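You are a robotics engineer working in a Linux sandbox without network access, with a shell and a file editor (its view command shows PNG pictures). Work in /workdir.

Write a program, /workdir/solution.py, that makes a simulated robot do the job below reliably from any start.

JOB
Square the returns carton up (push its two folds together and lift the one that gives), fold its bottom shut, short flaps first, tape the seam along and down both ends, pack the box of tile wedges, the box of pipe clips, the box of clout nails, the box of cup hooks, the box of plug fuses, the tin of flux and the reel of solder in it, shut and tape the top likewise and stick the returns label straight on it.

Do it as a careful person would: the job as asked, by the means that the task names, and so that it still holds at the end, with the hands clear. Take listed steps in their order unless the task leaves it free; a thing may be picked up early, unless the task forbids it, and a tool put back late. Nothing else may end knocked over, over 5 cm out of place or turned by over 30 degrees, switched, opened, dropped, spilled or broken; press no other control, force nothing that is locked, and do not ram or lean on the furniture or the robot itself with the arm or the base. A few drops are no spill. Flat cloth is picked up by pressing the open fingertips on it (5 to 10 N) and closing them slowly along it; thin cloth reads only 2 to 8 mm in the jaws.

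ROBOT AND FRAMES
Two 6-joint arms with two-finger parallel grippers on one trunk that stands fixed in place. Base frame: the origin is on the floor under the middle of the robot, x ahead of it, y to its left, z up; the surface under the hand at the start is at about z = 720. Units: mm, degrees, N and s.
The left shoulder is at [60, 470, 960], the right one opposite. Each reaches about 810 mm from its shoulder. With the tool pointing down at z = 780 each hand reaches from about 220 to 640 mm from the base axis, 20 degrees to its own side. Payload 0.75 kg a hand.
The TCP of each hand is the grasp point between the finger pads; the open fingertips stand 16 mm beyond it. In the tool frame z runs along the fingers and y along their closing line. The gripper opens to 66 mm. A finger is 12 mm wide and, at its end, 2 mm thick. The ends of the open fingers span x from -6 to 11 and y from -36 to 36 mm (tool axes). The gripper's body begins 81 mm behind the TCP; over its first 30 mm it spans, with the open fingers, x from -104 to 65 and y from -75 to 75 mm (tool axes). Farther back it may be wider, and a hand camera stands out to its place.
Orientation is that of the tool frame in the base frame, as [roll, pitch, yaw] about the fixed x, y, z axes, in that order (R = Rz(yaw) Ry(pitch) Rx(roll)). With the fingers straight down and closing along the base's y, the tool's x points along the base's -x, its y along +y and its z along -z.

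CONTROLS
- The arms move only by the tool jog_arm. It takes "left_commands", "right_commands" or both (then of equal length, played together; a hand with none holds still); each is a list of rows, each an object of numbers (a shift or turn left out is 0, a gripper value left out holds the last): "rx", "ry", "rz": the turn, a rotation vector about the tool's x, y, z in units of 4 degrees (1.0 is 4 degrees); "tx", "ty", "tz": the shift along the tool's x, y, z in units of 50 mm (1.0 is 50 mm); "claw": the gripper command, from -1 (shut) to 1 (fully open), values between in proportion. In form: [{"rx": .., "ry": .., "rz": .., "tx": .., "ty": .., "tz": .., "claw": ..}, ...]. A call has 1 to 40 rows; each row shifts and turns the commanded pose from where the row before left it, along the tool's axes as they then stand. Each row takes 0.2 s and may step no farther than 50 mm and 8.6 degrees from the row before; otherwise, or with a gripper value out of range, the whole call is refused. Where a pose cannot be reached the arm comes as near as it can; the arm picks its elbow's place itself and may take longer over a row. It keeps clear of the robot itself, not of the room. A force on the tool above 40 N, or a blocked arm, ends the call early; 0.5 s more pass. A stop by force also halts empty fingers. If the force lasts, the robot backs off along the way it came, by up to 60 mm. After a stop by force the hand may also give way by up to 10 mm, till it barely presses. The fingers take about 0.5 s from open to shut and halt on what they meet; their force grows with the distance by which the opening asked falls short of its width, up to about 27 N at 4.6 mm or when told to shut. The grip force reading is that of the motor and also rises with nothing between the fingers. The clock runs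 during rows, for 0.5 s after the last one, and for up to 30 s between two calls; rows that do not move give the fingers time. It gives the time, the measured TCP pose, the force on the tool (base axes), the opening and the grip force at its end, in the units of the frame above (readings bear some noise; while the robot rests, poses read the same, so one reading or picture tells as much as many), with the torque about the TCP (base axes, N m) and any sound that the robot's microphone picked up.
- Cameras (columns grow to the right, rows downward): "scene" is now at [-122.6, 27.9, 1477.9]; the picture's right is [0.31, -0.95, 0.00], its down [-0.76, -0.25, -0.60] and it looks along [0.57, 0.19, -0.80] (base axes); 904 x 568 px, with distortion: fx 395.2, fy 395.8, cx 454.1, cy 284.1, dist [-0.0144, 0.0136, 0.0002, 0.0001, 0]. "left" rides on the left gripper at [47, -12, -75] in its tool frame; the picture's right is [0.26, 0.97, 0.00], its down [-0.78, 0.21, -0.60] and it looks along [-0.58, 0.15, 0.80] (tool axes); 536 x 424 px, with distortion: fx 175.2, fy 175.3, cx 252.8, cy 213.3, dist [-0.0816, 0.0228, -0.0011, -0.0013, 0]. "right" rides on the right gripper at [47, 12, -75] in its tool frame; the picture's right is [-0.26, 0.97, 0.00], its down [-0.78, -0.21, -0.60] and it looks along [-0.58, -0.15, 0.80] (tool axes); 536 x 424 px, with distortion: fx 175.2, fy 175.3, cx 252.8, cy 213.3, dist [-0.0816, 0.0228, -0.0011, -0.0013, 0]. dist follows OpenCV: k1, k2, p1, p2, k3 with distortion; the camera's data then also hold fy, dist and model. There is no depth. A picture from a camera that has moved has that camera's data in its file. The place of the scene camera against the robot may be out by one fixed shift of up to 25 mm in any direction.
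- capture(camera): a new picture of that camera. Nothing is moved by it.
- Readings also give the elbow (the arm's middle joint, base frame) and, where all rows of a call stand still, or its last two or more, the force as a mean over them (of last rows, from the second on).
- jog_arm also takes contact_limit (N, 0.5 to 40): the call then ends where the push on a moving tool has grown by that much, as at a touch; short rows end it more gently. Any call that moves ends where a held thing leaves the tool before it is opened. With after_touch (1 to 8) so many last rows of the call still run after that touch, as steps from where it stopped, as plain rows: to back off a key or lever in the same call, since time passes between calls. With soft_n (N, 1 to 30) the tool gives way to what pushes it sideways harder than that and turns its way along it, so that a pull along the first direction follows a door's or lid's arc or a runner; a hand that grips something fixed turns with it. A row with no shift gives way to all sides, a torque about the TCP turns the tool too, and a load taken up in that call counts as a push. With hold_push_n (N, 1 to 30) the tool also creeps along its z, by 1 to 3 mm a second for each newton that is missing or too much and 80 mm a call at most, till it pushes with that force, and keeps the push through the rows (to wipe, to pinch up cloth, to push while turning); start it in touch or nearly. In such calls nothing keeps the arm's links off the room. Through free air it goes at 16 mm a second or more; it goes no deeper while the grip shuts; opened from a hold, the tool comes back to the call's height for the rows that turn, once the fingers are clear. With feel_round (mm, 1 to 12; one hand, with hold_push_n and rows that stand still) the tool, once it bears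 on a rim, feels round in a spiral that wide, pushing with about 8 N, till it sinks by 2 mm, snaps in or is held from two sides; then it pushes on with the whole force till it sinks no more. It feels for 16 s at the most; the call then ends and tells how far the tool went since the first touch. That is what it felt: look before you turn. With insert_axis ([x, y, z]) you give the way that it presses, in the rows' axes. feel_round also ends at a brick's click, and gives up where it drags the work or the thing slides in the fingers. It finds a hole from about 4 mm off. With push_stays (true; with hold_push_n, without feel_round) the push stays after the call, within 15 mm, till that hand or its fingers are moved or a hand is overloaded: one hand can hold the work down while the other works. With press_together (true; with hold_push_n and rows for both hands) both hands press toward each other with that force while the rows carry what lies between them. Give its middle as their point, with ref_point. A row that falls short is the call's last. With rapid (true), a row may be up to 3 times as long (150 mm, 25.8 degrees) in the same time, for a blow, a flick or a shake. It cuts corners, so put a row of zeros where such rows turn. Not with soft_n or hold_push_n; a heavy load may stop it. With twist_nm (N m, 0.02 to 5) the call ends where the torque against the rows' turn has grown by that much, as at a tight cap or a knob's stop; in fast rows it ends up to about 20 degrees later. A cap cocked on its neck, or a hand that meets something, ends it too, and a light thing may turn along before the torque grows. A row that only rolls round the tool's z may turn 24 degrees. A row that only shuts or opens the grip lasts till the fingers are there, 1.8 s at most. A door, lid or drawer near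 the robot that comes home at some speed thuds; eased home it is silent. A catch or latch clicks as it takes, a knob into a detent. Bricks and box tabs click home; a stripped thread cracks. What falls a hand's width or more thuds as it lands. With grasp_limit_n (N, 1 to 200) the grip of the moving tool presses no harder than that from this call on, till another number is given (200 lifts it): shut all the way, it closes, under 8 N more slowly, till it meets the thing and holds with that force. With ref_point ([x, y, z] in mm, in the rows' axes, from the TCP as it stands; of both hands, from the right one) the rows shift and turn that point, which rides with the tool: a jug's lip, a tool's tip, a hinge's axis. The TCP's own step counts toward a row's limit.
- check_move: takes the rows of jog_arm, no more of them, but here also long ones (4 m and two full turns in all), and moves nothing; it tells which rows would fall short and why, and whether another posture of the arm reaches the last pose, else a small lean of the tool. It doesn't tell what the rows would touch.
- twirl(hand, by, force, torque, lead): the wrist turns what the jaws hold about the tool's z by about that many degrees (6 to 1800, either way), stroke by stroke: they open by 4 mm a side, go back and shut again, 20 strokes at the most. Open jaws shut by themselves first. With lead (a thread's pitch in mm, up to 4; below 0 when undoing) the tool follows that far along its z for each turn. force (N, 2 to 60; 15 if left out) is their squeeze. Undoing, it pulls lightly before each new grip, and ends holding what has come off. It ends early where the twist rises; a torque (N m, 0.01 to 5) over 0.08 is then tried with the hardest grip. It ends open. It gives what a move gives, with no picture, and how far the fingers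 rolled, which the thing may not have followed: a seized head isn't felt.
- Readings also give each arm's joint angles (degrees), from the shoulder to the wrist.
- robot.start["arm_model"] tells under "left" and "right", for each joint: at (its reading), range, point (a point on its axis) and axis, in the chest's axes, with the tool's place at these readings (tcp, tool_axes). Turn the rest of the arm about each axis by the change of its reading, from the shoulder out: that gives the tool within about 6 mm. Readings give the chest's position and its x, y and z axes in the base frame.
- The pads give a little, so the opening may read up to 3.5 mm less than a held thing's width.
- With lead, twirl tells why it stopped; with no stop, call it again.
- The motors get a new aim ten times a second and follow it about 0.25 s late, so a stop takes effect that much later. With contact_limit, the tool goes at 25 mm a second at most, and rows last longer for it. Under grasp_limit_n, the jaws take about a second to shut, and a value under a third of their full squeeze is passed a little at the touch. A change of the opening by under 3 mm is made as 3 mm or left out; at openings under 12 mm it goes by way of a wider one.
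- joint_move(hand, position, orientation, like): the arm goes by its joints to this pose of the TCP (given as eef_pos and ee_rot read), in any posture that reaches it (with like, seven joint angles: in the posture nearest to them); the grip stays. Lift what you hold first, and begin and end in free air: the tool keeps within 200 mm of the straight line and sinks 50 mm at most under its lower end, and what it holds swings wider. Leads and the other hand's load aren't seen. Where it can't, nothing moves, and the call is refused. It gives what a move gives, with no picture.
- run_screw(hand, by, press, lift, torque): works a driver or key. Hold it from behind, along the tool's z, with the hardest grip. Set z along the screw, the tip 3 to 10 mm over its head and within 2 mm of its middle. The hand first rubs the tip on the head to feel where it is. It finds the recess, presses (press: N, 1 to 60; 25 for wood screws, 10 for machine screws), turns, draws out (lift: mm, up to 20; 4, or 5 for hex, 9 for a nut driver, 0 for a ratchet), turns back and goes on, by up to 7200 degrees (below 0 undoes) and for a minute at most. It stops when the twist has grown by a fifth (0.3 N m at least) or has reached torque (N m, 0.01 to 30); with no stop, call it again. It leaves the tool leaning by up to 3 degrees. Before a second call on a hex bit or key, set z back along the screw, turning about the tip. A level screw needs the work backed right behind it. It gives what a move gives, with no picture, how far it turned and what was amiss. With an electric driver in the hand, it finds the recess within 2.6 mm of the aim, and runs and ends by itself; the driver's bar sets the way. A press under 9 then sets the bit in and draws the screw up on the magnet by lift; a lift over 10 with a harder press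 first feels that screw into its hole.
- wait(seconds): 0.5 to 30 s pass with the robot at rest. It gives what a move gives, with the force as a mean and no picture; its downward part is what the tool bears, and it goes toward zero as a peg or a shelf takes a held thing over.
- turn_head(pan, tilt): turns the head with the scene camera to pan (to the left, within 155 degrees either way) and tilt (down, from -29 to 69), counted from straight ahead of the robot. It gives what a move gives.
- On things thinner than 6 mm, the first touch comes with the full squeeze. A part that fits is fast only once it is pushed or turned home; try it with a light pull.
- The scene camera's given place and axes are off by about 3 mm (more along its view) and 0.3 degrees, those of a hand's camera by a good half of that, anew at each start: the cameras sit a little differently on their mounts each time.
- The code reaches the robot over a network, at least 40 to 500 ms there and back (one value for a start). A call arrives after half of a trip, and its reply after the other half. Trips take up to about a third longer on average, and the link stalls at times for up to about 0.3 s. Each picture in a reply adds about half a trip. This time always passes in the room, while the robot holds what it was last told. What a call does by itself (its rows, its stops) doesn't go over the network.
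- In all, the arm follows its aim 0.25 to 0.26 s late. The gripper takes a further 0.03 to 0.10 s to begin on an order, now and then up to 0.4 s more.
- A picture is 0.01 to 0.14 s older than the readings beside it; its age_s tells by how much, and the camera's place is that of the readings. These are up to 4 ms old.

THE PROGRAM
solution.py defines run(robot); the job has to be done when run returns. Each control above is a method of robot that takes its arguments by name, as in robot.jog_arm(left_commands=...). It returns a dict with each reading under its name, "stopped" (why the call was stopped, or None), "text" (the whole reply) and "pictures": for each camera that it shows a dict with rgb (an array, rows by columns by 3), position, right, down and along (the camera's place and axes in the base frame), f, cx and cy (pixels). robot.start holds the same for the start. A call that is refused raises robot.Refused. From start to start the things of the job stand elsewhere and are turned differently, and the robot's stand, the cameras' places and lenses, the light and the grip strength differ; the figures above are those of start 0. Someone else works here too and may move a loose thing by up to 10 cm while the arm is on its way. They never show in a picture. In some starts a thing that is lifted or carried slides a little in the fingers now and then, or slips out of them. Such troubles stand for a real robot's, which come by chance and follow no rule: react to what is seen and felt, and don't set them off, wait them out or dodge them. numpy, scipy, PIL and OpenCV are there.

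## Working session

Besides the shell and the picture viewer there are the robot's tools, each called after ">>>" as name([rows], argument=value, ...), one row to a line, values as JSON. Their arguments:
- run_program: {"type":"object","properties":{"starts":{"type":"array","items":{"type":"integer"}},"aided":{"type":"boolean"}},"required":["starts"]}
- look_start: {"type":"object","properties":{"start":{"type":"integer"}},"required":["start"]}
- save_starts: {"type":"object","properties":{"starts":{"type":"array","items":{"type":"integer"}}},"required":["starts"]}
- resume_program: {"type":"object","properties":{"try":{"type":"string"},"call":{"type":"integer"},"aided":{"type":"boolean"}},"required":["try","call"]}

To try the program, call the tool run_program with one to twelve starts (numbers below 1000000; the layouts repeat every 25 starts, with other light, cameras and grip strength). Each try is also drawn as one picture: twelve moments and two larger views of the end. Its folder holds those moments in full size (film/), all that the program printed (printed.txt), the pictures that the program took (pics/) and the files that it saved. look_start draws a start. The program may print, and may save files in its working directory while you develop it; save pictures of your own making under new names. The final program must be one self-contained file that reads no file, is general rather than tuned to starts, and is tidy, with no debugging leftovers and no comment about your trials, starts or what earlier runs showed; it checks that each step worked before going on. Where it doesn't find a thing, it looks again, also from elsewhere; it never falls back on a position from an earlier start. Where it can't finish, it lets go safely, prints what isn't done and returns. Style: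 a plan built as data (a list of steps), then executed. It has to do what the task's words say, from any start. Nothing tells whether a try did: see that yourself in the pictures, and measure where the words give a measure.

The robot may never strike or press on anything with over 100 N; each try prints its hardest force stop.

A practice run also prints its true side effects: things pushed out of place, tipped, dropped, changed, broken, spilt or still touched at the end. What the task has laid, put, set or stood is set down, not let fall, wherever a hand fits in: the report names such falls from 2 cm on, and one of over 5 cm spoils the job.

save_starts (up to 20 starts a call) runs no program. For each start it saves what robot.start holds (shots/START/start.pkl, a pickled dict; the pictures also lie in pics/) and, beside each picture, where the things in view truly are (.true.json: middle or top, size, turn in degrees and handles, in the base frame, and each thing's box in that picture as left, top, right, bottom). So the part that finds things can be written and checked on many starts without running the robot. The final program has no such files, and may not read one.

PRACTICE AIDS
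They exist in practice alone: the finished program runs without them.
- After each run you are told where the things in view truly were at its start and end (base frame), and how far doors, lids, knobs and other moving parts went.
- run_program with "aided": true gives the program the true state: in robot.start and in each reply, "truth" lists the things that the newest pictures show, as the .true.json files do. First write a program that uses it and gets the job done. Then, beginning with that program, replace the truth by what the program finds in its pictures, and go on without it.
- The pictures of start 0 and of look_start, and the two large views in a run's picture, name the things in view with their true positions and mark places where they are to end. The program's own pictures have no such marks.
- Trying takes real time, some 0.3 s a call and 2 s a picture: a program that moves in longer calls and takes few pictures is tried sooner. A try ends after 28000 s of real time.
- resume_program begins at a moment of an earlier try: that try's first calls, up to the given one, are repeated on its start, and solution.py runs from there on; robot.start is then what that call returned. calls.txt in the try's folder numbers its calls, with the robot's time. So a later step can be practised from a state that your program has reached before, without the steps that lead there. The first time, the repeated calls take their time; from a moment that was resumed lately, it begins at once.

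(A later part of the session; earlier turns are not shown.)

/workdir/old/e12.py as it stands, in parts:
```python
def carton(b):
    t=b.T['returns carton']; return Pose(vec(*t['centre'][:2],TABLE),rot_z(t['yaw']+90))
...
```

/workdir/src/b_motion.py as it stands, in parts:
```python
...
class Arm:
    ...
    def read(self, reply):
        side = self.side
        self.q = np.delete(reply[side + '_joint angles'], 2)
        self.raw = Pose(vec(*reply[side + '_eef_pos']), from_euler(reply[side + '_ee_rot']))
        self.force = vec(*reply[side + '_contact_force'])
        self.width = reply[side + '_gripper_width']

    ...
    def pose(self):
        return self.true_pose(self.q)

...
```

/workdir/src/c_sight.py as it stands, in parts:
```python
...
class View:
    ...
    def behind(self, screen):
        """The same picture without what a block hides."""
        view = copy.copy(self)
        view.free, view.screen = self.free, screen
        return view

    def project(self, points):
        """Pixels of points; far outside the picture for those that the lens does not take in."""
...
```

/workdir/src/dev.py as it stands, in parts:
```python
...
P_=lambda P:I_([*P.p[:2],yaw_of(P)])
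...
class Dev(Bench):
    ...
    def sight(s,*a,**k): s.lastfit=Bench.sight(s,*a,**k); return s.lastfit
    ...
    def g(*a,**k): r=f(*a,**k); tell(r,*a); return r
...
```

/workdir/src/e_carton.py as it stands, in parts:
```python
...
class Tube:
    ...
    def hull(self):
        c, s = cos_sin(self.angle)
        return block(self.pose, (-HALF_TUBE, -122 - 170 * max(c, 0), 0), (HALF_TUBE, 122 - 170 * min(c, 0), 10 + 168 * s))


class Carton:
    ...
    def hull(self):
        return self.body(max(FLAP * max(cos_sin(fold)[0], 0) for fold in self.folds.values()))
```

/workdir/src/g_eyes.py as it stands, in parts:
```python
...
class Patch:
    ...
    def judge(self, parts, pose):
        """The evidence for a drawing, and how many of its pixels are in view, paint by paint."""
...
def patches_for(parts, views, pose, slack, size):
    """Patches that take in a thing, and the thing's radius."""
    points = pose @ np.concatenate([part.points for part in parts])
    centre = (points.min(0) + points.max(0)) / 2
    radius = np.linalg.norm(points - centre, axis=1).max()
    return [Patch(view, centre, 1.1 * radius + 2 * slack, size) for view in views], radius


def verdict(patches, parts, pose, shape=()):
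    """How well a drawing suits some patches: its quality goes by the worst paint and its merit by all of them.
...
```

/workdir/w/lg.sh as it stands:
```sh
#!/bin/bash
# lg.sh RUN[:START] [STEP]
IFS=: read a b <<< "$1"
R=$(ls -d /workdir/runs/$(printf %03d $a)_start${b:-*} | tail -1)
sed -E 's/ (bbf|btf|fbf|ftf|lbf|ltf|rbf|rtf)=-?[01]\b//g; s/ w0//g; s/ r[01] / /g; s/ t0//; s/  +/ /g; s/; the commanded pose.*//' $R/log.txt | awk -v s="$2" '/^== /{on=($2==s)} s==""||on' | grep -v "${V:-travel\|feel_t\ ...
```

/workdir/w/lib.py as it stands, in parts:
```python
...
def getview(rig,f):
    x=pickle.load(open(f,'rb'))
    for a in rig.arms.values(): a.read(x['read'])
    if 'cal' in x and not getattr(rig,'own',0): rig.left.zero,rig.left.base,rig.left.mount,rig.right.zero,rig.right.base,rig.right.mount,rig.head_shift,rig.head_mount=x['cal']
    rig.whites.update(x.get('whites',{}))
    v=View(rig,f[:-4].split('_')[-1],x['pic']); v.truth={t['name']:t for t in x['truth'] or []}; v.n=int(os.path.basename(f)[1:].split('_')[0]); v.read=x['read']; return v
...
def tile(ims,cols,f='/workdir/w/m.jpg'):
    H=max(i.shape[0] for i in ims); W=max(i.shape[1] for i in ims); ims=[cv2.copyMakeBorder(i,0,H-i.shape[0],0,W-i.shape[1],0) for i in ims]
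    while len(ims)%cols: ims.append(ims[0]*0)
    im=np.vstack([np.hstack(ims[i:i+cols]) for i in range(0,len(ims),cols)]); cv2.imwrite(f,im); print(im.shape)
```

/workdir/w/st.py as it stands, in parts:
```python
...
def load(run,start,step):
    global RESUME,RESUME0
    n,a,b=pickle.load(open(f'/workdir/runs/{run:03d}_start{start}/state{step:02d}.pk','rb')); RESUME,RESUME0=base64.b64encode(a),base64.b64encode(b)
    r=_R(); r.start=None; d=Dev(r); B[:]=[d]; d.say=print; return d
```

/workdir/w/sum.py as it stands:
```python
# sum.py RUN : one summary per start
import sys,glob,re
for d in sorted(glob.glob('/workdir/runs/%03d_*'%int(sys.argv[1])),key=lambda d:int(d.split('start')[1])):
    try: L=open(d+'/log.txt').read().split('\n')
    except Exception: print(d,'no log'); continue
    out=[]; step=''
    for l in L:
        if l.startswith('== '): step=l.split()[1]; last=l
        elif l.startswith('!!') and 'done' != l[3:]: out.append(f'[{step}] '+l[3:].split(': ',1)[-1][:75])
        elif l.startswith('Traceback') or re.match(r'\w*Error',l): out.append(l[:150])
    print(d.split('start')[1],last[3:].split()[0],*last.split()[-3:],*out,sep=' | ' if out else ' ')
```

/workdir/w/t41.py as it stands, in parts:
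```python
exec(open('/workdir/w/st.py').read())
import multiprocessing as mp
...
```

```bash
cd /workdir; cat src/l_tape.py; cat src/dev.py
```

```text
# ---------------------------------------------------------------- taping

def gun_grip(lean):
    """The tool in the gun's axes. Lifted, the gun sinks till its handle bears on the hand."""
    return tips_at((60, 0, 7), rot_y(-lean) @ DOWN)


ROLLER, GUN_HOLD = vec(235.3, -33.5, GUN_LIFT), gun_grip(36)
GUN_BALLS = np.array([[u, 0, 0, 17] for u in range(-50, 80, 20)]
                     + [[133 + 29 * c, 25 + 29 * s, 0, 25] for c, s in map(cos_sin, range(0, 360, 30))]
                     + [[u, v, w, 12] for u, v in ((190, -15), (205, -15), (235, -33)) for w in (-17, 0, 17)], float)
GUN_LOAD = Load(np.column_stack([GUN_HOLD.local(GUN_BALLS[:, :3] + GUN_LIFT * Z), GUN_BALLS[:, 3]]), 4.5,
                GUN_HOLD.local((130, 10, GUN_LIFT)), GUN_HOLD.local(ROLLER), GUN_HOLD.R.T @ Z)
# The knots of the tape's way at which the roller has met the far wall, has left it, holds the flaps and meets the near wall.
ON_FAR_WALL, ON_TOP, HOLDING, ON_NEAR_WALL = 3, 10, 15, 35


def roller_station(carton, blocks, x, z, slopes, push=(0, 0), like=None, sway=(0,)):
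    """The gun with its roller on the seam's line, z above the top, and its nose down by one of some slopes."""
    slopes, rolls, yaws = family(slopes, sway, sway).T
    R = np.array([rot_z(yaw) @ rot_x(roll) @ rot_y(-slope) @ frame(Y, x=-X) for slope, roll, yaw in zip(slopes, rolls, yaws)])
    cost = (np.abs(rolls) + np.abs(yaws)) / 6 + (np.abs(slopes - like) / 20 if like else 0)
    return Station(carton.pose @ Pose(vec(x, 0, carton.top + z) - R @ ROLLER, R) @ GUN_HOLD, SHUT,
                   carton.pose.R @ vec(push[0], 0, push[1]), blocks, [carton.body()], cost)


def tape_stations(carton, blocks, depth):
    """Up the far wall from a depth, along the top, down the near wall, and there the blade tipped into the tape."""
    at, steep, flat = partial(roller_station, carton, blocks), range(80, 96, 5), range(22, 39, 4)
    way = [at(-136 - gap, -depth, steep, (force, 0), 88) for gap, force in ((25, 0), (8, 0), (0, 6))]
    way += [at(-136, -down, steep, (6, 0), 85) for down in (30, 15, 5)]
    way += [at(-124 - 12 * c, 12 * s, range(70, 91, 5), (3, -2 * s), 80) for c, s in map(cos_sin, (0, 30, 60, 90))]
    way += [at(x, 12, range(22, 86, 4), (1.5, -min(9, (x + 132) / 4.5)), 55, range(-8, 9, 4)) for x in range(-114, 115, 12)]
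    way += [at(x, z, flat, push, 28) for x, z, push in (
        (130, 12, (2, -5)), (148, 10, (3, -1)), (150, -5, (2, -2)), (140, -15, (0, -2)), (137, -20, (-7, -2)),
        (137, -32, (-7, -2)), (137, -depth, (-7, -2)))]
    for slope in (42, 50, 56, 61):
        c, s = cos_sin(slope)
        way.append(at(125 + max(12, 24.5 * s - 11 * c), -depth, (slope,), (-5, 0)))
    return way + [at(x, z, (58,)) for x, z in ((145, -depth), (172, -depth), (175, 40))]


def straddle_stations(carton, blocks):
    """The open left jaws press both long flaps shut at the near end."""
    leans, yaws, rolls = family(range(30, 61, 10), range(-30, 1, 10), (0, 180)).T
    R = carton.pose.R @ np.array([rot_z(yaw) @ rot_y(lean) @ DOWN @ rot_z(roll) for lean, yaw, roll in zip(leans, yaws, rolls)])
    return [Station(tips_at(carton.pose @ (95, 0, carton.top + up), R), OPEN, -force * Z, blocks, carton.walls(), np.abs(yaws) / 60)
            for up, force in ((80, 0), (44, 2), (20, 14), (3, 14))]


def steady_stations(carton, blocks):
    """The shut left fingertips hold the carton down beside the seam."""
    leans, yaws, rolls = family((30, 45, 60), range(-120, -29, 30), (0, 180)).T
    R = carton.pose.R @ np.array([rot_z(yaw) @ rot_y(lean) @ DOWN @ rot_z(roll) for lean, yaw, roll in zip(leans, yaws, rolls)])
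    return [Station(tips_at(carton.pose @ (-20, -68, carton.top + up), R), SHUT, -force * Z, blocks, carton.walls(),
                    np.abs(leans - 50) / 40 + np.abs(yaws + 90) / 60) for up, force in ((40, 0), (8, 0), (3, 14))]


def take_gun(bench):
    gun, arm = bench.gun, bench.right

    def path(stay):
        return bench.plan('right', [swivelled(gun.pose @ gun_grip(34), up * Z, 50, bench.things(gun))
                                    for up in (70, 50, 30, 15, 0)], stay=stay)

    bench.reach_for(path(False))
    bench.check_from_hand(gun, 'right')
    down = path(True)
    bench.tread([down], 0, None, 12)
    bench.grip(right=SHUT)
    if not 16 < arm.width < 27:
        raise Trouble('the grip has missed the tape gun')
    arm.load, arm.held = GUN_LOAD, Held(gun, bench.gun_home @ GUN_HOLD, bench.gun_home, arm.width)
    gun.pose = None
    bench.follow(12, right=slack(down.knots[::-1]))


def felt(bench, knots, axis):
    """The right hand's further knots, shifted by how far along an axis the roller has met the carton from where it should."""
    arm = bench.right
    miss = (arm.pose @ GUN_LOAD.point - arm.goal @ GUN_LOAD.point) @ axis
    return moved('right', knots, 0.8 * np.clip(miss, -10, 10) * axis)


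def tape(bench):
    carton = bench.carton
    keep_site(bench, 0 if carton.top == BOTTOM_UP else 2, bench.gun)
    seam, blocks = carton.pose.R[:, 0], bench.things(bench.gun)
    stations = tape_stations(carton, blocks, 56 if carton.top == BOTTOM_UP else 43)
    run = bench.plan('right', stations, turn=11, beside=[None], load=GUN_LOAD)
    first, second = (bench.swept('right', knots, GUN_LOAD) for knots in (run.knots[:HOLDING], run.knots[HOLDING - 1:]))
    press = bench.plan('left', straddle_stations(carton, blocks), beside=[None, None, None, first])
    steady = bench.plan('left', steady_stations(carton, blocks), beside=[second])
    folds = dict(carton.folds)
    bench.reach_for(press)
    bench.tread([press], 1, None, 8)
    carton.folds.update(dict.fromkeys(LONG, 90))
    try:
        take_gun(bench)
        bench.reach_for(run)
        bench.heard = ''
        bench.tread([run], 1, ON_FAR_WALL, 5, 3)
        bench.follow(5, 3, right=felt(bench, run.knots[ON_FAR_WALL:ON_TOP], seam) + run.knots[ON_TOP:HOLDING])
        if 'rip' not in bench.heard:
            raise Trouble('the tape has not caught on the carton')
    except Trouble:
        carton.folds = folds
        raise
    for way in (bench.left.goal, bench.left.goal.shifted(40 * Z),
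                Way(bench.left.goal.shifted(carton.pose.R @ (30, -70, 50)), SHUT)):
        bench.move(left=way)
    bench.reach_for(steady)
    bench.tread([steady], 1, None, 8)
    bench.tread([run], HOLDING, ON_NEAR_WALL, 6, 3)
    bench.follow(5, 3, right=felt(bench, run.knots[ON_NEAR_WALL:], seam))
    bench.retreat(steady)
    bench.rest('left')
    put_back(bench, 'right')


def tape_cover(view, origin, along, across):
    """The share of a line on the carton along which the picture is more orange than to both sides of it."""
    def tint(offsets):
        samples = Samples(view, origin + along[:, None] + np.array(offsets)[:, None] * across)
        return np.median(samples.red - samples.blue, 1)

    return np.mean(tint(range(-12, 13, 4)) > np.maximum(tint(range(-66, -37, 4)), tint(range(38, 67, 4))) + 0.1)


def check_tape(bench):
    carton, view = bench.carton, bench.look()
    bench.follow_carton(view)
    seam, across = carton.pose.R[:, 0], carton.pose.R[:, 1]
    if tape_cover(view, carton.pose @ (0, 0, carton.top), np.arange(-108, 109, 6)[:, None] * seam, across) < 0.9:
        carton.folds.update(dict.fromkeys(LONG, SPRUNG))
        raise Trouble('the tape does not cover the seam')


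def gun_misplaced(bench):
    gun = bench.gun
    return norm(gun.pose @ gun.middle - bench.gun_home @ gun.middle) > 28 or gun.pose.angle_to(bench.gun_home) > 16


def settle_gun(bench):
    """Sets the gun in its place once more if it has come to lie off it."""
    bench.find_again(bench.gun, bench.look())
    if gun_misplaced(bench):
        take_gun(bench)
        put_back(bench, 'right')


def check_gun(bench):
    bench.find_again(bench.gun, bench.look())
    if gun_misplaced(bench):
        raise Trouble('the tape gun is not back in its place')

# ======== DEV ONLY
import pickle,base64,time,traceback,io,sys
I_=lambda v:','.join('%d'%round(x) for x in v)
P_=lambda P:I_([*P.p[:2],yaw_of(P)])
def getcal(s): return [s.left.zero,s.left.base,s.left.mount,s.right.zero,s.right.base,s.right.mount,s.head_shift,s.head_mount]
class PK(pickle.Pickler):
    def persistent_id(s,o):
        if isinstance(o,type) and globals().get(o.__name__) is o and o.__module__==Pose.__module__: return o.__name__
        if isinstance(o,Thing): return 'thing:'+o.name
        if isinstance(o,Load):
            for n in('NO_LOAD','GUN_LOAD','LABEL_LOAD'):
                if o is globals()[n]: return n
class UPK(pickle.Unpickler):
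    def persistent_load(s,n): return type('F',(),{'__new__':lambda *a:None}) if n=='Fit' else s.things[n[6:]] if n.startswith('thing:') else globals()[n]
class Dev(Bench):
    def __init__(s,robot):
        s.n=0; s.snd=[]; s.log=open('log.txt','w'); s.T={}; s.last=robot.start; s.tag=''; s.first=0
        if not RESUME: Bench.__init__(s,robot); return
        class R: start=None
        u=UPK(io.BytesIO(base64.b64decode(RESUME))); last=pickle.load(io.BytesIO(base64.b64decode(RESUME0))); R.start=last; Bench.__init__(s,R); s.robot=robot
        u.things={t.name:t for t in(s.gun,s.label,*s.wares)}; st=u.load()
        for h in SIDES: s.arms[h].__dict__.update(st['arms'][h].__dict__)
        for n,d in st['things'].items(): u.things[n].__dict__.update(d)
        s.__dict__.update(st['own']); s.last=last
    def keep(s,i):
        s.first=i; skip=('robot','log','arms','left','right','wares','gun','label','last','lastfit')
        st=dict(arms=s.arms,things={t.name:{k:v for k,v in t.__dict__.items() if k in('pose','slot','last')} for t in(s.gun,s.label,*s.wares)},own={k:v for k,v in s.__dict__.items() if k not in skip})
        f=io.BytesIO(); PK(f).dump(st); pickle.dump((s.n,f.getvalue(),pickle.dumps(s.plain())),open(f'state{i:02d}.pk','wb'))
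    def plain(s): return {k:v for k,v in s.last.items() if k not in('pictures','truth','arm_model')}
    def say(s,*a): print(*a,file=s.log,flush=True)
    def call(s,control,**k):
        s.n+=1
        try: r=Bench.call(s,control,**k)
        except s.robot.Refused as e: s.say('   REFUSED',control,str(e)[:200]); raise
        if 'left_eef_pos' in r: s.last=r
        s.snd+=['SHORT '+v[:6]+v[-32:] for k_,v in r.items() if 'out of reach' in k_]
        if r.get('heard'): s.snd.append('heard:'+r['heard'][:60])
        if control=='capture':
            for t in r.get('truth') or []: s.T[t['name']]=dict(t,seen=s.n)
            c=k['camera']; pickle.dump(dict(cal=getcal(s),pic=r['pictures'][c],truth=r.get('truth'),read=s.plain(),whites=dict(s.whites)),open(f'c{s.n:03d}_{c}.pkl','wb'))
            o=[]
            for n,t in s.T.items():
                if t['seen']!=s.n or c!='scene': continue
                if n=='returns carton': o.append(f"C {I_(t['centre'])} y{t['yaw']:.0f} t{t['tilt']}")
                elif 'now' in t: o.append(''.join(w[0] for w in n.split()[2:])+f"={t['now']:.0f}")
            s.say(f'   [{s.n}{c[0]}]',*sorted(o))
        return r
    def show(s,hs):
        snd,s.snd=s.snd,[]; f=sys._getframe(2)
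        while f.f_code.co_name in('play','follow','tread','move','approach','reach_for','retreat','grip'): f=f.f_back
        s.say(s.n,s.tag or f.f_code.co_name,*[f"{h[0].upper()} {I_(a.pose.p)} e {I_(a.pose.p-a.goal.p)} r{a.pose.angle_to(a.goal):.0f}{' Q'+I_(a.q-a.aim) if np.abs(a.q-a.aim).max()>8 else ''} F {I_(a.force)} w{a.width:.0f}" for h in hs for a in [s.arms[h]]],*snd); s.tag=''
    def play(s,rows,tries=3):
        try: Bench.play(s,rows,tries)
        except Trouble as e: s.say('   TROUBLE',str(e)[:150]); s.show(list(rows)); raise
        s.show(list(rows))
    def grip(s,**k): Bench.grip(s,**k); s.tag='grip'; s.show(list(k))
    def true(s,th):
        t=s.T.get('red tape gun' if th is s.gun else th.name)
        if not t or not th.pose: return ''
        P=on_table(*t['handles'][0][:2],t['yaw']) if th is s.gun else on_table(*t['centre'][:2],t['yaw']+90*(th is s.label))
        return 'err '+I_([*(th.pose.p-P.p)[:2],wrap(yaw_of(th.pose)-yaw_of(P),1 if getattr(th,'round',0) else 180)])
    def sight(s,*a,**k): s.lastfit=Bench.sight(s,*a,**k); return s.lastfit
    def check_from_hand(s,th,side):
        was=th.pose
        try: Bench.check_from_hand(s,th,side)
        finally: s.say('   hand sees',th.name,'q%.2f'%s.lastfit.quality,P_(was),'->',P_(s.lastfit.pose),s.true(th))
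    def find(s,th,views):
        ok=Bench.find(s,th,views); s.say('   find',th.name,len(views),ok and P_(th.pose)+' q%.2f'%s.lastfit.quality,s.true(th)); return ok
    def sight_carton(s,*a,**k): f=Bench.sight_carton(s,*a,**k); s.say('   carton',P_(s.carton.pose),'->',P_(f.pose),I_(f.shape),'q%.2f'%f.quality); return f
def _wrap(name,tell):
    f=globals()[name]
    def g(*a,**k): r=f(*a,**k); tell(r,*a); return r
    globals()[name]=g
B=[]
_wrap('tape_cover',lambda r,*a:B[0].say('   cover %.2f'%r))
_wrap('stuck_label',lambda r,*a:B[0].say('   label',I_([*B[0].carton.pose.local(r.pose.p)[:2],wrap(yaw_of(r.pose)-yaw_of(B[0].carton.pose),180)]),'q%.2f'%r.quality))
_wrap('calibrate',lambda r,*a:B[0].say('   calibrated',r))
_wrap('sight_tube',lambda r,b:b.say('   tube',P_(b.carton.pose),'%.0f'%b.carton.angle))
def run(robot):
    b=Dev(robot); B[:]=[b]; globals()['print']=lambda *a,**k:(__import__('builtins').print(*a,**k),k or b.say('!!',*a))
    try:
        for i,step in list(enumerate(PLAN))[b.first:LAST+1]:
            b.keep(i); b.say(f"== {i} {step.words} n={b.n} t={b.last.get('t',0):.0f} cpu={time.process_time():.0f}")
            if ONCE: step=step._replace(tries=ONCE)
            if not carry_out(b,step): print('FAILED at',i); give_up(b); return
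        b.keep(i+1); b.say(f"== end n={b.n} t={b.last.get('t',0):.0f} cpu={time.process_time():.0f}"); print('done')
    except Exception: b.say(traceback.format_exc()[-900:]); print('CRASH',traceback.format_exc()[-200:])
_wrap('feel_table',lambda r,b,p:b.say('   felt',p.side,np.round(b.arms[p.side].base,1)))
def resync(b):
    for a in b.arms.values(): a.read(b.robot.start); a.restart(); a.opening=a.width if a.width>3 else 0
    b.rest()
_felt=felt
def felt(b,k,a):
    b.capture('right'); return _felt(b,k,a)
_take=take_gun
def take_gun(b):
    _take(b); b.capture('right')
```

```bash
cd /workdir; cat src/m_label.py; sed -n 1,277p src/j_tube.py | grep -n "^def \|^class " ; python3 w/sum.py 95 | cut -c1-220
```

```text
# ---------------------------------------------------------------- the label

LABEL_ROW = 44.0
LABEL_LOAD = Load(np.column_stack([family((-28, 0, 28), (-15, 15), (40, 75, 105)), np.full(18, 12)]), 0.05, TIP * Z, TIP * Z, None)
STUCK_LABEL = [Part('card', plate(134, 80, 0)), Part(None, plate(122, 82, 0)), Part('pale', plate(112, 74, 0)),
               Part(None, plate(96, 60, 0))]


def pinch_station(pose, point, tilt, opening, avoid=(), touch=()):
    """Jaws that close upward and point along a pose's x, down by a tilt; either finger may be on top."""
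    R = np.array([frame(rot_y(tilt) @ X, x=s * Y) for s in (1, -1)])
    return Station(pose @ tips_at(point, R), opening, NO_PUSH, avoid, touch)


def peel_stations(bench):
    """In at the label's free end, and up and back with it."""
    pose, blocks = bench.label.pose.shifted((LABEL_LIFT + 4) * Z), bench.obstacles(bench.label)
    way = [(-100, 55, 24), (-97, 0, 24), (-67, 0, 24), (-43, 0, 24), (-43, 10, SHUT), (-43, 25, SHUT), (-53, 50, SHUT),
           (-63, 90, SHUT), (-93, 120, SHUT)]
    return [pinch_station(pose, (x, 0, z), 30, opening, blocks) for x, z, opening in way]


def laying_stations(carton):
    """The label's hanging end touches down first; the rest is swung down after it, and the jaws draw off."""
    pose = carton.pose @ Pose(vec(0, LABEL_ROW, carton.top), rot_z(180))
    way = [(-27, 90, 20, SHUT), (-27, 60, 20, SHUT)]
    way += [(57 - 98 * cos_sin(angle)[0], 3 + 98 * cos_sin(angle)[1], tilt, SHUT)
            for angle, tilt in ((30, 20), (22, 20), (15, 22), (8, 25), (2, 28))]
    way += [(-41, 10, 28, 12), (-55, 10, 28, 12), (-75, 14, 28, 12), (-85, 40, 28, 12)]
    return [pinch_station(pose, (x, 0, z), tilt, opening, (), [carton.body()]) for x, z, tilt, opening in way]


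def way_to_label(bench):
    """The right hand's path to peel the label, turned so that it can lay it too; None if the carton is in the way."""
    stations = peel_stations(bench)
    rates = bench.rate('right', stations) + bench.rate('right', laying_stations(bench.carton))
    bench.label_grip = [rates.argmin()]
    path = rates.min() < math.inf and bench.plan('right', picked(stations, bench.label_grip))
    return path if path and gap_to_blocks(bench.swept('right', path.knots), [bench.carton.hull()]) > 8 else None


def peel_label(bench):
    bench.review(bench.label)
    for _ in range(2):
        if not way_to_label(bench):
            slide(bench, bench.carton.pose.shifted((0, 30, 0)) @ turned(rot_z(5)))
            bench.review(bench.label)
    bench.reach_for(way_to_label(bench) or bench.plan('right', picked(peel_stations(bench), bench.label_grip)))
    bench.check_from_hand(bench.label, 'right')
    peel = bench.plan('right', picked(peel_stations(bench), bench.label_grip), stay=True)
    bench.tread([peel], 0, 2, 12)
    bench.tread([peel], 2, 4, 6)
    bench.grip(right=SHUT)
    bench.tread([peel], 4, None, 5)
    bench.right.load = LABEL_LOAD


def stick_label(bench):
    arm = bench.right
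    if arm.load is LABEL_LOAD:
        bench.follow_carton(bench.look())
    else:
        peel_label(bench)
    path = bench.plan('right', picked(laying_stations(bench.carton), bench.label_grip), load=NO_LOAD)
    bench.reach_for(path)
    arm.load = NO_LOAD
    bench.tread([path], 1, 7, 5)
    bench.grip(right=12)
    bench.tread([path], 7, None, 5)


def return_label(bench):
    """Leaves the label on its backing."""
    path = bench.plan('right', picked(peel_stations(bench)[::-1], bench.label_grip), load=NO_LOAD)
    bench.reach_for(path)
    bench.right.load = NO_LOAD
    bench.tread([path], 1, None, 6)


def stuck_label(bench):
    """How a label on the carton's top suits a picture."""
    carton, view = bench.carton, bench.look()
    bench.follow_carton(view)
    spots = [carton.pose @ Pose(vec(x, LABEL_ROW - 4, carton.top), np.eye(3)) for x in (0, -30, 30)]
    return max((fit(lambda: STUCK_LABEL, [view], spot, slack=8) for spot in spots), key=lambda f: f.quality)


def check_label(bench):
    if stuck_label(bench).quality < 0:
        raise Trouble('no label shows on the carton')


def press_label(bench):
    """Dabs the label down; wiping would drag the carton."""
    label, carton = stuck_label(bench).pose, bench.carton
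    R = np.array([carton.pose.R @ rot_z(yaw) @ rot_y(lean) @ DOWN for yaw, lean in family(range(0, 360, 30), (0, 10, 20))])
    spots = [(-44, 20), (-44, -20), (-8, -20), (-8, 20), (22, 20), (22, -20), (46, -20), (46, 20)]
    way = [(*spots[0], 45, 0)] + [(*spot, up, force) for spot in spots for up, force in ((14, 0), (2, 6), (14, 0))]
    path = bench.plan('right', [Station(tips_at(label @ (x, y, up), R), SHUT, -force * Z, (), [carton.body()])
                                for x, y, up, force in way + [(*spots[-1], 45, 0)]])
    bench.reach_for(path)
    bench.tread([path], 1, None, 6)


def check_label_straight(bench):
    seen = stuck_label(bench)
    if seen.quality < 0 or abs(wrap(yaw_of(seen.pose) - yaw_of(bench.carton.pose), 180)) > 8:
        raise Trouble('the label does not lie straight on the carton')
10:def stop_station(pose, blocks, angle, force=0, gap=0, up=0):
21:def outer_finger(pose, blocks, angle, y, z, push):
29:def poke_station(pose, blocks, angle, force=0, gap=0, up=0):
35:def vee_station(pose, blocks, angle, force=0, down=0, gap=0, up=0):
43:def squaring_paths(bench, tube, blocks):
70:def feel_table(bench, path):
84:def crack(bench, paths):
100:def sight_tube(bench):
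112:def square(bench):
134:def check_square(bench):
140:def standing_path(bench, tube, blocks):
175:def stand(bench):
191:def opening_room(bench, pose, spare):
210:def opening_place(bench):
227:def clear_table(bench):
243:def check_cleared(bench):
249:def lay_out(bench):
274:def check_laid_out(bench):
126 | end | n=412 | t=1329 | cpu=73 | [1] the grip has missed the tin of flux
128 | end | n=450 | t=1519 | cpu=78 | [1] the grip has missed the box of pipe clips | [10] stopped in row 6 (left hand): the held thing left the tool; the commanded p | [10] the box of clout nails has not got to its plac
135 | 15 | n=293 | t=850 | cpu=63 | [15] the carton does not stand where it should | [15] the carton does not stand where it should | [15] the carton does not stand where it should | [15] the carton does not stand where 
136 | end | n=368 | t=1128 | cpu=66 | [9] the grip has missed the box of pipe clips
137 | 16 | n=338 | t=980 | cpu=64 | [6] the tape does not cover the seam | [16] stopped in row 30 (right hand): the force on the tool passed its limit at 4 | [16] a flap does not go down | [16] stopped in row 30 (right h
138 | 6 | n=140 | t=425 | cpu=48 | [6] stopped in row 6 (right hand): the held thing left the tool; the commanded  | [6] the tape has not caught on the carton | [6] an arm fell short at row 24 (row 24: the arm would meet
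140 | 14 | n=290 | t=986 | cpu=67 | [14] no hand can bring the reel of solder into the carton | [14] no hand can bring the reel of solder into the carton | [14] no hand can bring the reel of solder into the carton | [14]
141 | 8 | n=197 | t=656 | cpu=57 | [8] the box of tile wedges still lies on the table | [8] the box of tile wedges is not where it was | [8] no hand can bring the box of tile wedges into the carton | [8] the box of tile 
142 | 14 | n=264 | t=797 | cpu=59 | [14] the grip has missed the reel of solder | [14] the grip has missed the reel of solder | [14] no hand can bring the reel of solder into the carton | [14] no hand can bring the reel 
143 | 6 | n=139 | t=479 | cpu=53 | [6] stopped in row 13 (right hand): the force on the tool passed its limit at 4 | [6] stopped in row 13 (right hand): the force on the tool passed its limit at 4 | [6] stopped in row 12
144 | end | n=410 | t=1245 | cpu=76 | [1] an arm fell short at row 24 (row 24: the arm would meet the robot's body; s
145 end n=364 t=1126 cpu=66
```

```bash
cd /workdir
w/lg.sh 95:135 15 | cut -c1-170 | head -30; w/lg.sh 95:141 8 | cut -c1-170 | head -40; cat w/st.py; cat src/g_eyes.py
```

```text
== 15 slide the carton clear of the robot n=293 t=850 cpu=63
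 [294s] C 366,58,772 y-19 t90
 carton 343,-27,160 -> 344,-27,161 q0.88
299 slide L 479,67,805 e 2,0,2 F 1,-1,-1 w66 R 346,-177,797 e 0,1,-3 F 1,0,-4 w66
 [302s] C 381,60,772 y-27 t90
 carton 412,-55,152 -> 348,-21,153 q0.89
 carton 412,-55,152 -> 346,-21,153 q0.90
 carton 412,-55,152 -> 349,-21,153 q0.88
 carton 412,-55,152 -> 348,-21,153 q0.89
 carton 412,-55,152 -> 348,-21,153 q0.89
 [303s] C 381,60,772 y-27 t90
 carton 348,-21,153 -> 349,-21,153 q0.88
!! slide the carton clear of the robot: the carton does not stand where it should
 [304s] C 381,60,772 y-27 t90
 carton 349,-21,153 -> 348,-21,153 q0.89
307 slide L 478,67,804 e 1,1,1 F -4,2,1 w66 R 348,-174,804 e 0,2,-1 F 2,2,-4 w66
 [310s] C 380,58,772 y-27 t90
 carton 412,-55,152 -> 347,-23,153 q0.89
 carton 412,-55,152 -> 346,-23,153 q0.90
 carton 412,-55,152 -> 346,-22,153 q0.89
 carton 412,-55,152 -> 347,-23,153 q0.89
 carton 412,-55,152 -> 347,-23,153 q0.89
 [311s] C 380,58,772 y-27 t90
 carton 347,-23,153 -> 346,-23,153 q0.89
!! slide the carton clear of the robot: the carton does not stand where it should
 [312s] C 380,58,772 y-27 t90
 carton 346,-23,153 -> 346,-23,153 q0.88
315 slide L 479,68,804 e 2,1,1 F -5,1,1 w66 R 348,-174,805 e 0,1,0 F 2,2,-3 w66
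 [318s] C 379,57,772 y-27 t90
 carton 412,-55,152 -> 347,-24,153 q0.89
== 8 pack the box of tile wedges n=197 t=656 cpu=57
 [198s] C 460,97,772 y-30 t90
 carton 421,19,151 -> 421,19,151 q0.91
 hand sees box of tile wedges q0.52 484,387,-11 -> 485,388,-11 err 2,1,0
201 convey L 475,392,749 e -5,2,-2 F -1,1,2 w66
203 convey L 481,390,843 e 2,0,2 F 0,0,-4 w48
205 convey L 447,-33,769 e -1,0,2 F -4,4,2 w48
207 convey L 440,-27,963 e 1,1,-1 F 1,-1,-2 w58
 [209s] C 460,97,772 y-30 t90
 carton 421,19,151 -> 421,19,151 q0.91
!! pack the box of tile wedges: the box of tile wedges still lies on the table
 [210s] C 460,97,772 y-30 t90
 carton 421,19,151 -> 421,19,151 q0.90
 find box of tile wedges 1 False 
 hand sees box of tile wedges q0.50 583,368,-87 -> 448,481,0 
!! pack the box of tile wedges: the box of tile wedges is not where it was
 [215s] C 460,97,772 y-30 t90
 carton 421,19,151 -> 421,19,151 q0.90
 find box of tile wedges 1 False 
 find box of tile wedges 2 False 
 find box of tile wedges 7 547,353,97 q0.04 err 97,398,-57
!! pack the box of tile wedges: no hand can bring the box of tile wedges into the carton
 [237s] C 460,97,772 y-30 t90
 carton 421,19,151 -> 421,19,151 q0.90
 find box of tile wedges 1 False 
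 find box of tile wedges 2 False 
 find box of tile wedges 7 277,-121,80 q0.12 err -173,-76,-74
 find box of tile wedges 1 344,-33,164 q0.50 err -106,12,10
 hand sees box of tile wedges q0.50 277,-121,80 -> 344,-33,164 err -106,12,10
!! pack the box of tile wedges: the box of tile wedges is not where it was
 [262s] C 460,97,772 y-30 t90
 carton 421,19,151 -> 421,19,151 q0.90
 find box of tile wedges 1 False 
 find box of tile wedges 2 False 
 find box of tile wedges 7 False 
!! pack the box of tile wedges: the box of tile wedges is nowhere to be seen
 [284s] C 460,97,772 y-30 t90
 carton 421,19,151 -> 421,19,151 q0.90
 find box of tile wedges 1 False 
 find box of tile wedges 2 False 
# load(run,start,step) -> Dev bench at that state (offline)
exec(open('/workdir/w/lib.py').read())
import base64
LAST=ONCE=0; RESUME=RESUME0=b''
os.chdir('/workdir/w/dry'); exec(open('/workdir/src/dev.py').read())
def load(run,start,step):
    global RESUME,RESUME0
    n,a,b=pickle.load(open(f'/workdir/runs/{run:03d}_start{start}/state{step:02d}.pk','rb')); RESUME,RESUME0=base64.b64encode(a),base64.b64encode(b)
    r=_R(); r.start=None; d=Dev(r); B[:]=[d]; d.say=print; return d


# ---------------------------------------------------------------- finding things

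TABLE_GRID = grid(vec(300, -420, TABLE), np.arange(0, 750, 8)[:, None] * Y, np.arange(0, 380, 8)[:, None] * X)


def table_colour(views):
    colours = np.concatenate([sample(view.rgb, view.project(TABLE_GRID)).reshape(-1, 3) for view in views]).astype(float)
    grey = colours[colours.max(1) < 1.4 * colours.min(1)]
    return np.median(grey[grey[:, 1] > 0.55 * np.percentile(grey[:, 1], 90)], 0)


def unhidden(view):
    """Which pixels of a picture show neither the arms nor the robot's slab."""
    height, width = view.rgb.shape[:2]
    ground = view.on_level(np.mgrid[2:width:4, 2:height:4].T, SLAB.pose.p[2] + SLAB.half[2])
    free = (ground[..., 0] > SLAB.pose.p[0] + SLAB.half[0] + 4) | (view.pose.p[0] > 175)
    free = cv2.resize(free.astype(np.uint8), (width, height), interpolation=cv2.INTER_NEAREST)
    for side, (centres, radii) in view.arms.items():
        local = view.pose.local(centres)
        sizes = view.matrix[0, 0] * (radii + 4) * np.linalg.norm(local, axis=1) / np.maximum(local[:, 2], 1) ** 2
        some = slice(2 * len(FINGER) if side == view.camera else None)
        for pixel, size in zip(view.project(centres)[some], sizes[some]):
            if pixel[0] > -999 and size < 200:
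                cv2.circle(free, pixel.round().astype(int).tolist(), round(size), 0, -1)
    if view.camera in SIDES:
        free[int(0.8 * height):] = 0
    return free


class Samples:
    """The colours that a picture shows at some points."""

    def __init__(self, view, points):
        pixels = view.project(points)
        self.seen = sample(view.free, pixels, cv2.INTER_NEAREST).astype(np.float32)
        if view.screen:
            self.seen[screens(view.screen, view.pose.p, points)] = 0
        red, green, blue = np.moveaxis(np.log((sample(view.rgb, pixels) + np.float32(4)) / np.float32(view.white + 4)), -1, 0)
        self.red, self.blue, self.light = red - green, blue - green, (red + green + blue) / 3

    def unshaded(self, size):
        """A grid of samples with their brightness taken against the bare table, in squares of so many of them."""
        plain = (self.seen > 0) & (np.hypot(self.red, self.blue) < 0.25)
        if size < len(plain):
            coarse = np.where(plain, self.light, -1)[::4, ::4]
            table = cv2.resize(ndimage.percentile_filter(coarse, 85, size // 4), plain.shape[::-1])
        else:
            table = np.percentile(self.light[plain], 70) if plain.mean() > 0.05 else 0
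        self.light -= np.clip(table, -1, 0.3)
        return self

    def likeness(self, name):
        paint = PAINTS[name]
        strength = (self.red * paint.red + self.blue * paint.blue) / (paint.red ** 2 + paint.blue ** 2 + 1e-9)
        strength = np.clip(strength, paint.weakest, paint.strongest)
        spread = 0.07 + 0.15 * np.hypot(self.red, self.blue) + 0.04 * np.maximum(-self.light, 0)
        off = np.hypot(self.red - strength * paint.red, self.blue - strength * paint.blue) / spread
        shade = (self.light - np.clip(self.light, paint.darkest, paint.lightest)) / 0.2
        return np.exp(-off ** 2 - shade ** 2)

    def evidence(self, name):
        """From 1 where the paint shows to -1 where something else does; 0 where nothing can be told."""
        if name is None:
            return 0 * self.seen
        if name in PAINTS:
            return self.seen * (2 * self.likeness(name) - 1)
        middle, span = SHADES[name]
        shade = (self.light - middle) / span
        if name == 'dark':
            shade = np.minimum(shade, 3.5 - 10 * np.hypot(self.red, self.blue))
        return self.seen * np.clip(shade, -1, 1)


class Patch:
    """A picture redrawn as seen straight toward a spot, to hold drawings of a thing against."""

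    def __init__(self, view, centre, radius, size):
        self.pose = Pose(view.pose.p, frame(centre - view.pose.p, x=view.pose.R[:, 0] + 0.01))
        depth = norm(centre - view.pose.p)
        span = min(radius / depth, 1.4)
        ticks = np.linspace(-span, span, size)[:, None] * depth
        self.samples = Samples(view, grid(centre, ticks * self.pose.R[:, 0], ticks * self.pose.R[:, 1])).unshaded(size)
        self.size, self.scale = size, (size - 1) / 2 / span
        self.names, self.maps = [None], self.samples.evidence(None).reshape(1, -1)

    def draw(self, parts, pose):
        canvas, eye = np.zeros((self.size, self.size), np.uint8), pose.local(self.pose.p)
        local = (self.pose.inverse() @ pose) @ np.concatenate([part.points for part in parts])
        pixels = (16 * (self.scale * local[:, :2] / np.maximum(local[:, 2:], 10) + (self.size - 1) / 2)).astype(np.int32)
        for paint, points, facing in parts:
            outline, pixels = pixels[:len(points)], pixels[len(points):]
            if paint not in self.names:
                self.names.append(paint)
                self.maps = np.vstack([self.maps, self.samples.evidence(paint).ravel()])
            if facing is None or (eye - points[0]) @ facing > 0:
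                cv2.fillConvexPoly(canvas, cv2.convexHull(outline), self.names.index(paint), shift=4)
        return canvas.ravel()

    def judge(self, parts, pose):
        """The evidence for a drawing, and how many of its pixels are in view, paint by paint."""
        canvas = self.draw(parts, pose)
        inside = np.flatnonzero(canvas)
        paints = canvas[inside]
        return np.array([np.bincount(paints, weights, len(self.names))[1:]
                         for weights in (self.maps[paints, inside], self.samples.seen.ravel()[inside], None)])


Fit = namedtuple('Fit', 'pose shape quality merit seen weight')


def patches_for(parts, views, pose, slack, size):
    """Patches that take in a thing, and the thing's radius."""
    points = pose @ np.concatenate([part.points for part in parts])
    centre = (points.min(0) + points.max(0)) / 2
    radius = np.linalg.norm(points - centre, axis=1).max()
    return [Patch(view, centre, 1.1 * radius + 2 * slack, size) for view in views], radius


def verdict(patches, parts, pose, shape=()):
    """How well a drawing suits some patches: its quality goes by the worst paint and its merit by all of them.

    A paint that hardly shows counts for little, and the quality allows for those that show in patches only."""
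    evidence, seen, total = np.array([patch.judge(parts, pose) for patch in patches]).swapaxes(0, 1)
    doubt = 0.04 * seen.sum() + 1
    marks = (evidence.sum(0) + doubt / 2) / (seen.sum(0) + doubt)
    return Fit(pose, tuple(shape), (marks + 0.45 * np.isin(patches[0].names[1:], PATCHY)).min(), marks.mean() + marks.min(),
               (seen.sum(1) / (total.sum(1) + 1)).max(), evidence.sum(1) @ [patch.scale ** -2 for patch in patches])


def fit(parts_of, views, pose, shape=(), slack=12, size=150):
    """The pose in a given one's level, and the shape numbers, at which a thing's drawing suits the pictures best."""
    patches, radius = patches_for(parts_of(*shape), views, pose, slack, size)

    def misfit(x):
        return -sum(patch.judge(parts_of(*x[3:]), pose @ slid(*x[:3]))[0].sum() for patch in patches)

    x = vec(0, 0, 0, *shape)
    for step in (slack, slack / 3):
        simplex = x + step * np.vstack([0 * x, np.diag([1, 1, 60 / radius] + [0.5] * len(shape))])
        x = optimize.minimize(misfit, x, method='Nelder-Mead', options={'initial_simplex': simplex, 'xatol': 0.25, 'fatol': 1e9}).x
    return verdict(patches, parts_of(*x[3:]), pose @ slid(*x[:3]), x[3:])


def top_view(parts):
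    """Spots of a thing as seen from above, and of the table round it: paint, x, y and height."""
    tops = [(part, cv2.convexHull(part.points[:, :2].astype(np.float32))) for part in parts
            if part.facing is None or part.facing[2] > 0]
    points = np.concatenate([part.points for part in parts])[:, :2]
    low, high = points.min(0), points.max(0)
    pitch = math.sqrt(np.prod(high - low) / 70)
    spots = []
    for x, y in itertools.product(*(np.linspace(a - 1.5 * pitch, b + 1.5 * pitch, round((b - a) / pitch) + 4)
                                    for a, b in zip(low, high))):
        depths = [cv2.pointPolygonTest(hull, (x, y), True) for _, hull in tops]
        over = [part for (part, _), depth in zip(tops, depths) if depth >= 0]
        if over and over[-1].paint:
            spots.append((over[-1].paint, x, y, over[-1].points[:, 2].max()))
        elif not over and -2 * pitch < max(depths) < -0.9 * pitch:
            spots.append(('table', x, y, 0))
    return spots


def search(parts, views, low, high, yaws, count):
    """The poses between two corners of the table at which a thing's top fits the pictures best."""
    spots, cell = top_view(parts), 4
    border = math.ceil(max(math.hypot(x, y) for _, x, y, _ in spots) / cell)
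    rows, columns = (math.ceil((b - a) / cell) for a, b in zip(low, high))
    plane = grid(vec(*low, TABLE), cell * np.arange(-border, columns + border)[:, None] * Y,
                 cell * np.arange(-border, rows + border)[:, None] * X)
    maps = {}
    for height in {spot[3] for spot in spots}:
        samples = [Samples(view, plane + height * Z).unshaded(36) for view in views]
        for paint in {spot[0] for spot in spots if spot[3] == height}:
            mean = sum(s.evidence(paint) for s in samples) / (0.5 + sum(s.seen for s in samples))
            maps[paint, height] = cv2.blur(mean, (2, 2)) * (0.25 if paint == 'table' else 1)
    scores = np.zeros((len(yaws), rows, columns), np.float32)
    for score, yaw in zip(scores, yaws):
        for paint, x, y, height in spots:
            i, j = border + np.round(rot_z(yaw)[:2, :2] @ (x, y) / cell).astype(int)
            score += maps[paint, height][i:i + rows, j:j + columns]
    best = scores.max(0)
    peaks = sorted(np.argwhere(best == ndimage.maximum_filter(best, 9)).tolist(), key=lambda at: -best[at[0], at[1]])
    return [on_table(low[0] + cell * i, low[1] + cell * j, yaws[scores[:, i, j].argmax()]) for i, j in peaks[:count]]


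def best_views(views, point, count):
    """The pictures that show a point most closely."""
    def detail(view):
        around = point + family((-25, 25), (-25, 25), (0,))
        steep = -unit(point - view.pose.p)[2]
        return Samples(view, around).seen.mean() ** 2 * steep * view.matrix[0, 0] / norm(point - view.pose.p)

    return sorted(views, key=detail)[-count:]
```

```bash
cd /workdir; cat w/lib.py; cat src/f_looks.py; ls runs/095_start141 | head -60 | tr '\n' ' '
```

```text
import glob,pickle,sys,os
for f in sorted(glob.glob('/workdir/src/[a-z]_*.py')): exec(compile(open(f).read(),f,'exec'))
np.set_printoptions(linewidth=200,suppress=True,precision=2)
def rundir(run): return run if isinstance(run,str) else sorted(glob.glob(f'/workdir/runs/{int(run):03d}_*'))[-1]
def recs(run):
    f=open(rundir(run)+'/rec.pk','rb')
    while True:
        try: yield pickle.load(f)
        except EOFError: return
class _R: pass
def fakerig(start=None):
    r=_R(); r.start=start or pickle.load(open('/workdir/shots/7/start.pkl','rb')); return Rig(r)
def getview(rig,f):
    x=pickle.load(open(f,'rb'))
    for a in rig.arms.values(): a.read(x['read'])
    if 'cal' in x and not getattr(rig,'own',0): rig.left.zero,rig.left.base,rig.left.mount,rig.right.zero,rig.right.base,rig.right.mount,rig.head_shift,rig.head_mount=x['cal']
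    rig.whites.update(x.get('whites',{}))
    v=View(rig,f[:-4].split('_')[-1],x['pic']); v.truth={t['name']:t for t in x['truth'] or []}; v.n=int(os.path.basename(f)[1:].split('_')[0]); v.read=x['read']; return v
def getviews(rig,run,pat='*'): return [getview(rig,f) for f in sorted(glob.glob(f'{rundir(run)}/c{pat}.pkl'))]
def tile(ims,cols,f='/workdir/w/m.jpg'):
    H=max(i.shape[0] for i in ims); W=max(i.shape[1] for i in ims); ims=[cv2.copyMakeBorder(i,0,H-i.shape[0],0,W-i.shape[1],0) for i in ims]
    while len(ims)%cols: ims.append(ims[0]*0)
    im=np.vstack([np.hstack(ims[i:i+cols]) for i in range(0,len(ims),cols)]); cv2.imwrite(f,im); print(im.shape)


# ---------------------------------------------------------------- what things look like

# A paint is a hue (log red and log blue over green), and ranges of its strength and of its log brightness,
# all against the colour of the table.
Paint = namedtuple('Paint', 'red blue weakest strongest darkest lightest')
PAINTS = {
    'table': Paint(0, 0, 0, 0, -0.55, 0.15),
    'card': Paint(0.2, -0.29, 0.7, 2.6, -2.4, 0.1), 'tape': Paint(0.4, -0.62, 0.3, 1.3, -1.8, 0.3),
    'yellow': Paint(0.18, -1, 0.5, 1.4, -1.6, 0), 'blue': Paint(-0.54, 0.52, 0.45, 1.6, -1.9, 0),
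    'orange': Paint(0.62, -0.55, 0.6, 1.5, -1.7, 0), 'green': Paint(-0.6, -0.2, 0.4, 1.6, -1.9, 0),
    'purple': Paint(0.23, 0.55, 0.45, 1.5, -2, 0), 'red': Paint(1, -0.03, 0.3, 1.4, -1.8, 0.2)}
PATCHY = ('table', 'yellow', 'blue', 'orange', 'green', 'purple')
# A shade is the log brightness at which it begins, and how much farther it is beyond doubt.
SHADES = {'pale': (-0.18, 0.35), 'dim': (-0.22, -0.42), 'dark': (-0.5, -0.35)}
Part = namedtuple('Part', 'paint points facing', defaults=(None,))


def drum(x, y, radius, zs):
    return np.array([[x + radius * c, y + radius * s, z] for c, s in map(cos_sin, range(0, 360, 20)) for z in zs])


def corners(box):
    return box.pose @ (family((-1, 1), (-1, 1), (-1, 1)) * box.half)


def plate(length, width, z):
    return family((-length / 2, length / 2), (-width / 2, width / 2), (z,))


def box_parts(size, paint):
    """A small box: coloured ends, and a white top and sides with a dark band along them."""
    length, width, top = size
    ends = (-length / 2, length / 2)
    return [Part(paint, family(ends, (-width / 2, width / 2), (0, top))),
            *(Part(name, family(ends, (s * width / 2,), (f * top, top - f * top)), s * Y)
              for s in (1, -1) for name, f in ((None, 0), ('dim', 0.3))),
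            Part(None, plate(length, width, top), Z), Part('pale', plate(length - 4, width - 4, top), Z),
            Part(None, plate(length, 0.52 * width, top), Z), Part('dim', plate(length, 0.4 * width, top), Z)]


def tin_parts(size, paint):
    radius, top = size[0] / 2, size[2]
    return [Part(paint, drum(0, 0, radius, (0, top - 6))), Part(None, drum(0, 0, radius, (top - 6, top))),
            Part(paint, plate(33, 17, top), Z)]


def reel_parts(size, paint):
    radius, top = size[0] / 2, size[2]
    return [Part(paint, drum(0, 0, radius, (0, 2))), Part(None, drum(0, 0, radius - 3, (2, top - 2))),
            Part(paint, drum(0, 0, radius, (top - 2, top))), Part(None, plate(40, 16, top))]


def amid_table(parts):
    """A thing's parts with a strip of bare table round them."""
    outline = cv2.convexHull(np.concatenate([part.points for part in parts])[:, :2].astype(np.float32))[:, 0]
    feet = np.pad(outline, ((0, 0), (0, 1)))[:, None]
    return [Part(paint, (feet + drum(0, 0, reach, (0,))[::2]).reshape(-1, 3)) for paint, reach in (('table', 22), (None, 9))] + parts


# The gun lies on its side; its axes start on the table under the handle, with x toward the nose.
GUN_LIFT = 29.0
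GUN_PARTS = [Part('red', family((-58, 68), (-11, 11), (14, 44))), Part('dim', drum(235, -34, 11, (4, 54))),
             Part('tape', drum(131, 25, 54, (4, 54))), Part(None, drum(131, 25, 53, (54,))),
             Part('red', drum(131, 25, 37, (55,)))]
# The label's axes start under its middle, with x toward the feeder that it stands out from.
LABEL_LIFT = 75.0
LABEL_PARTS = [Part('dark', family((-25, 83), (-59, 59), (0, LABEL_LIFT - 1))), Part('pale', plate(114, 76, LABEL_LIFT), Z),
               Part(None, plate(100, 64, LABEL_LIFT), Z)]


def tube_parts(angle):
    """The carton lying open-ended on its front wall, with its side walls raised by an angle toward -y."""
    c, s = cos_sin(abs(angle))
    ring = np.array([(120, 2), (-120, 2), (-120 - 170 * c - 2 * s, 6 + 170 * s), (120 - 170 * c + 2 * s, 6 + 170 * s)])
    return [Part('card', np.array([(x, y, z + dz) for x in (-reach, reach) for y, z in (ring[i - 1], ring[i]) for dz in (-2, 2)]))
            for i, reach in enumerate((133, 137, 133, 137))]


def carton_parts(top, folds):
    """The standing carton. What it holds, and its label, are left undrawn."""
    carton = Carton(WORLD, top)
    parts = [Part('card', family((-HALF_LENGTH, HALF_LENGTH), (-HALF_WIDTH, HALF_WIDTH), (0, top - 2)))]
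    for flap, fold in folds.items():
        half = HALF_WIDTH - 2 if flap in SHORT else HALF_LENGTH - 1
        parts.append(Part('card', carton.flap(flap, min(fold, 90)) @ family((0,), (-half, half), (0, FLAP - 2))))
    return parts + [Part(None, family((-100, 100), (-68, 68), (25, top)))] * (top == UPRIGHT)
c006_scene.pkl c008_left.pkl c010_left.pkl c012_left.pkl c014_left.pkl c016_left.pkl c018_left.pkl c020_left.pkl c022_left.pkl c024_left.pkl c026_left.pkl c028_left.pkl c030_left.pkl c033_right.pkl c035_right.pkl c037_right.pkl c039_right.pkl c041_right.pkl c043_right.pkl c045_right.pkl c047_right.pkl c049_right.pkl c051_right.pkl c053_right.pkl c055_right.pkl c057_scene.pkl c058_scene.pkl c059_scene.pkl c061_left.pkl c070_scene.pkl c075_scene.pkl c076_scene.pkl c077_scene.pkl c078_scene.pkl c079_scene.pkl c082_left.pkl c084_scene.pkl c085_scene.pkl c107_scene.pkl c110_left.pkl c112_scene.pkl c122_scene.pkl c123_scene.pkl c135_scene.pkl c140_scene.pkl c149_scene.pkl c150_scene.pkl c151_scene.pkl c157_right.pkl c161_right.pkl c164_right.pkl c174_right.pkl c186_scene.pkl c187_scene.pkl c197_scene.pkl c198_scene.pkl c200_left.pkl c209_scene.pkl c210_scene.pkl c213_left.pkl 
```

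```bash
cd /workdir; cat > w/t50.py <<'E'
exec(open('/workdir/w/st.py').read())
b=load(95,141,8); w=b.wares[0]; ims=[]
for n in (198,209):
    v=getview(b,f'/workdir/runs/095_start141/c{n}_scene.pkl')
    f=b.sight(w,[v]); print(n,P_(f.pose),f.quality,f.merit,f.seen)
    pa,_=patches_for(w.setting,[v.behind(b.carton.hull())],f.pose,0,70); g=verdict(pa,w.setting,f.pose); print(' setting',g.quality,g.merit,g.seen,pa[0].names,pa[0].judge(w.setting,f.pose))
    c=v.project(w.pose.p[None])[0].astype(int); im=v.rgb[max(c[1]-70,0):c[1]+70,max(c[0]-90,0):c[0]+110,::-1]; ims.append(cv2.resize(im,None,fx=3,fy=3))
tile(ims,2)
E
python3 w/t50.py
```

```text
198 485,387,-10 0.6622284821944583 1.4569371726209606 0.9996178830722201
 setting 0.6045691663293928 0.9567504999784935 0.9991896272285251 [None, 'table', 'yellow', 'dim', 'pale'] [[131.8  154.85 245.88 197.78]
 [435.   184.   398.   216.  ]
 [435.   184.   398.   216.  ]]
209 540,349,-96 -0.29308915369582983 -0.10584937618752882 0.9993188010899182
 setting -0.17034034144379734 -0.5946056461074157 0.9991694352159468 [None, 'table', 'yellow', 'dim', 'pale'] [[ 203.38 -144.98  124.13  -44.67]
 [ 424.    145.    419.    215.  ]
 [ 424.    145.    419.    215.  ]]
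(420, 1200, 3)
```

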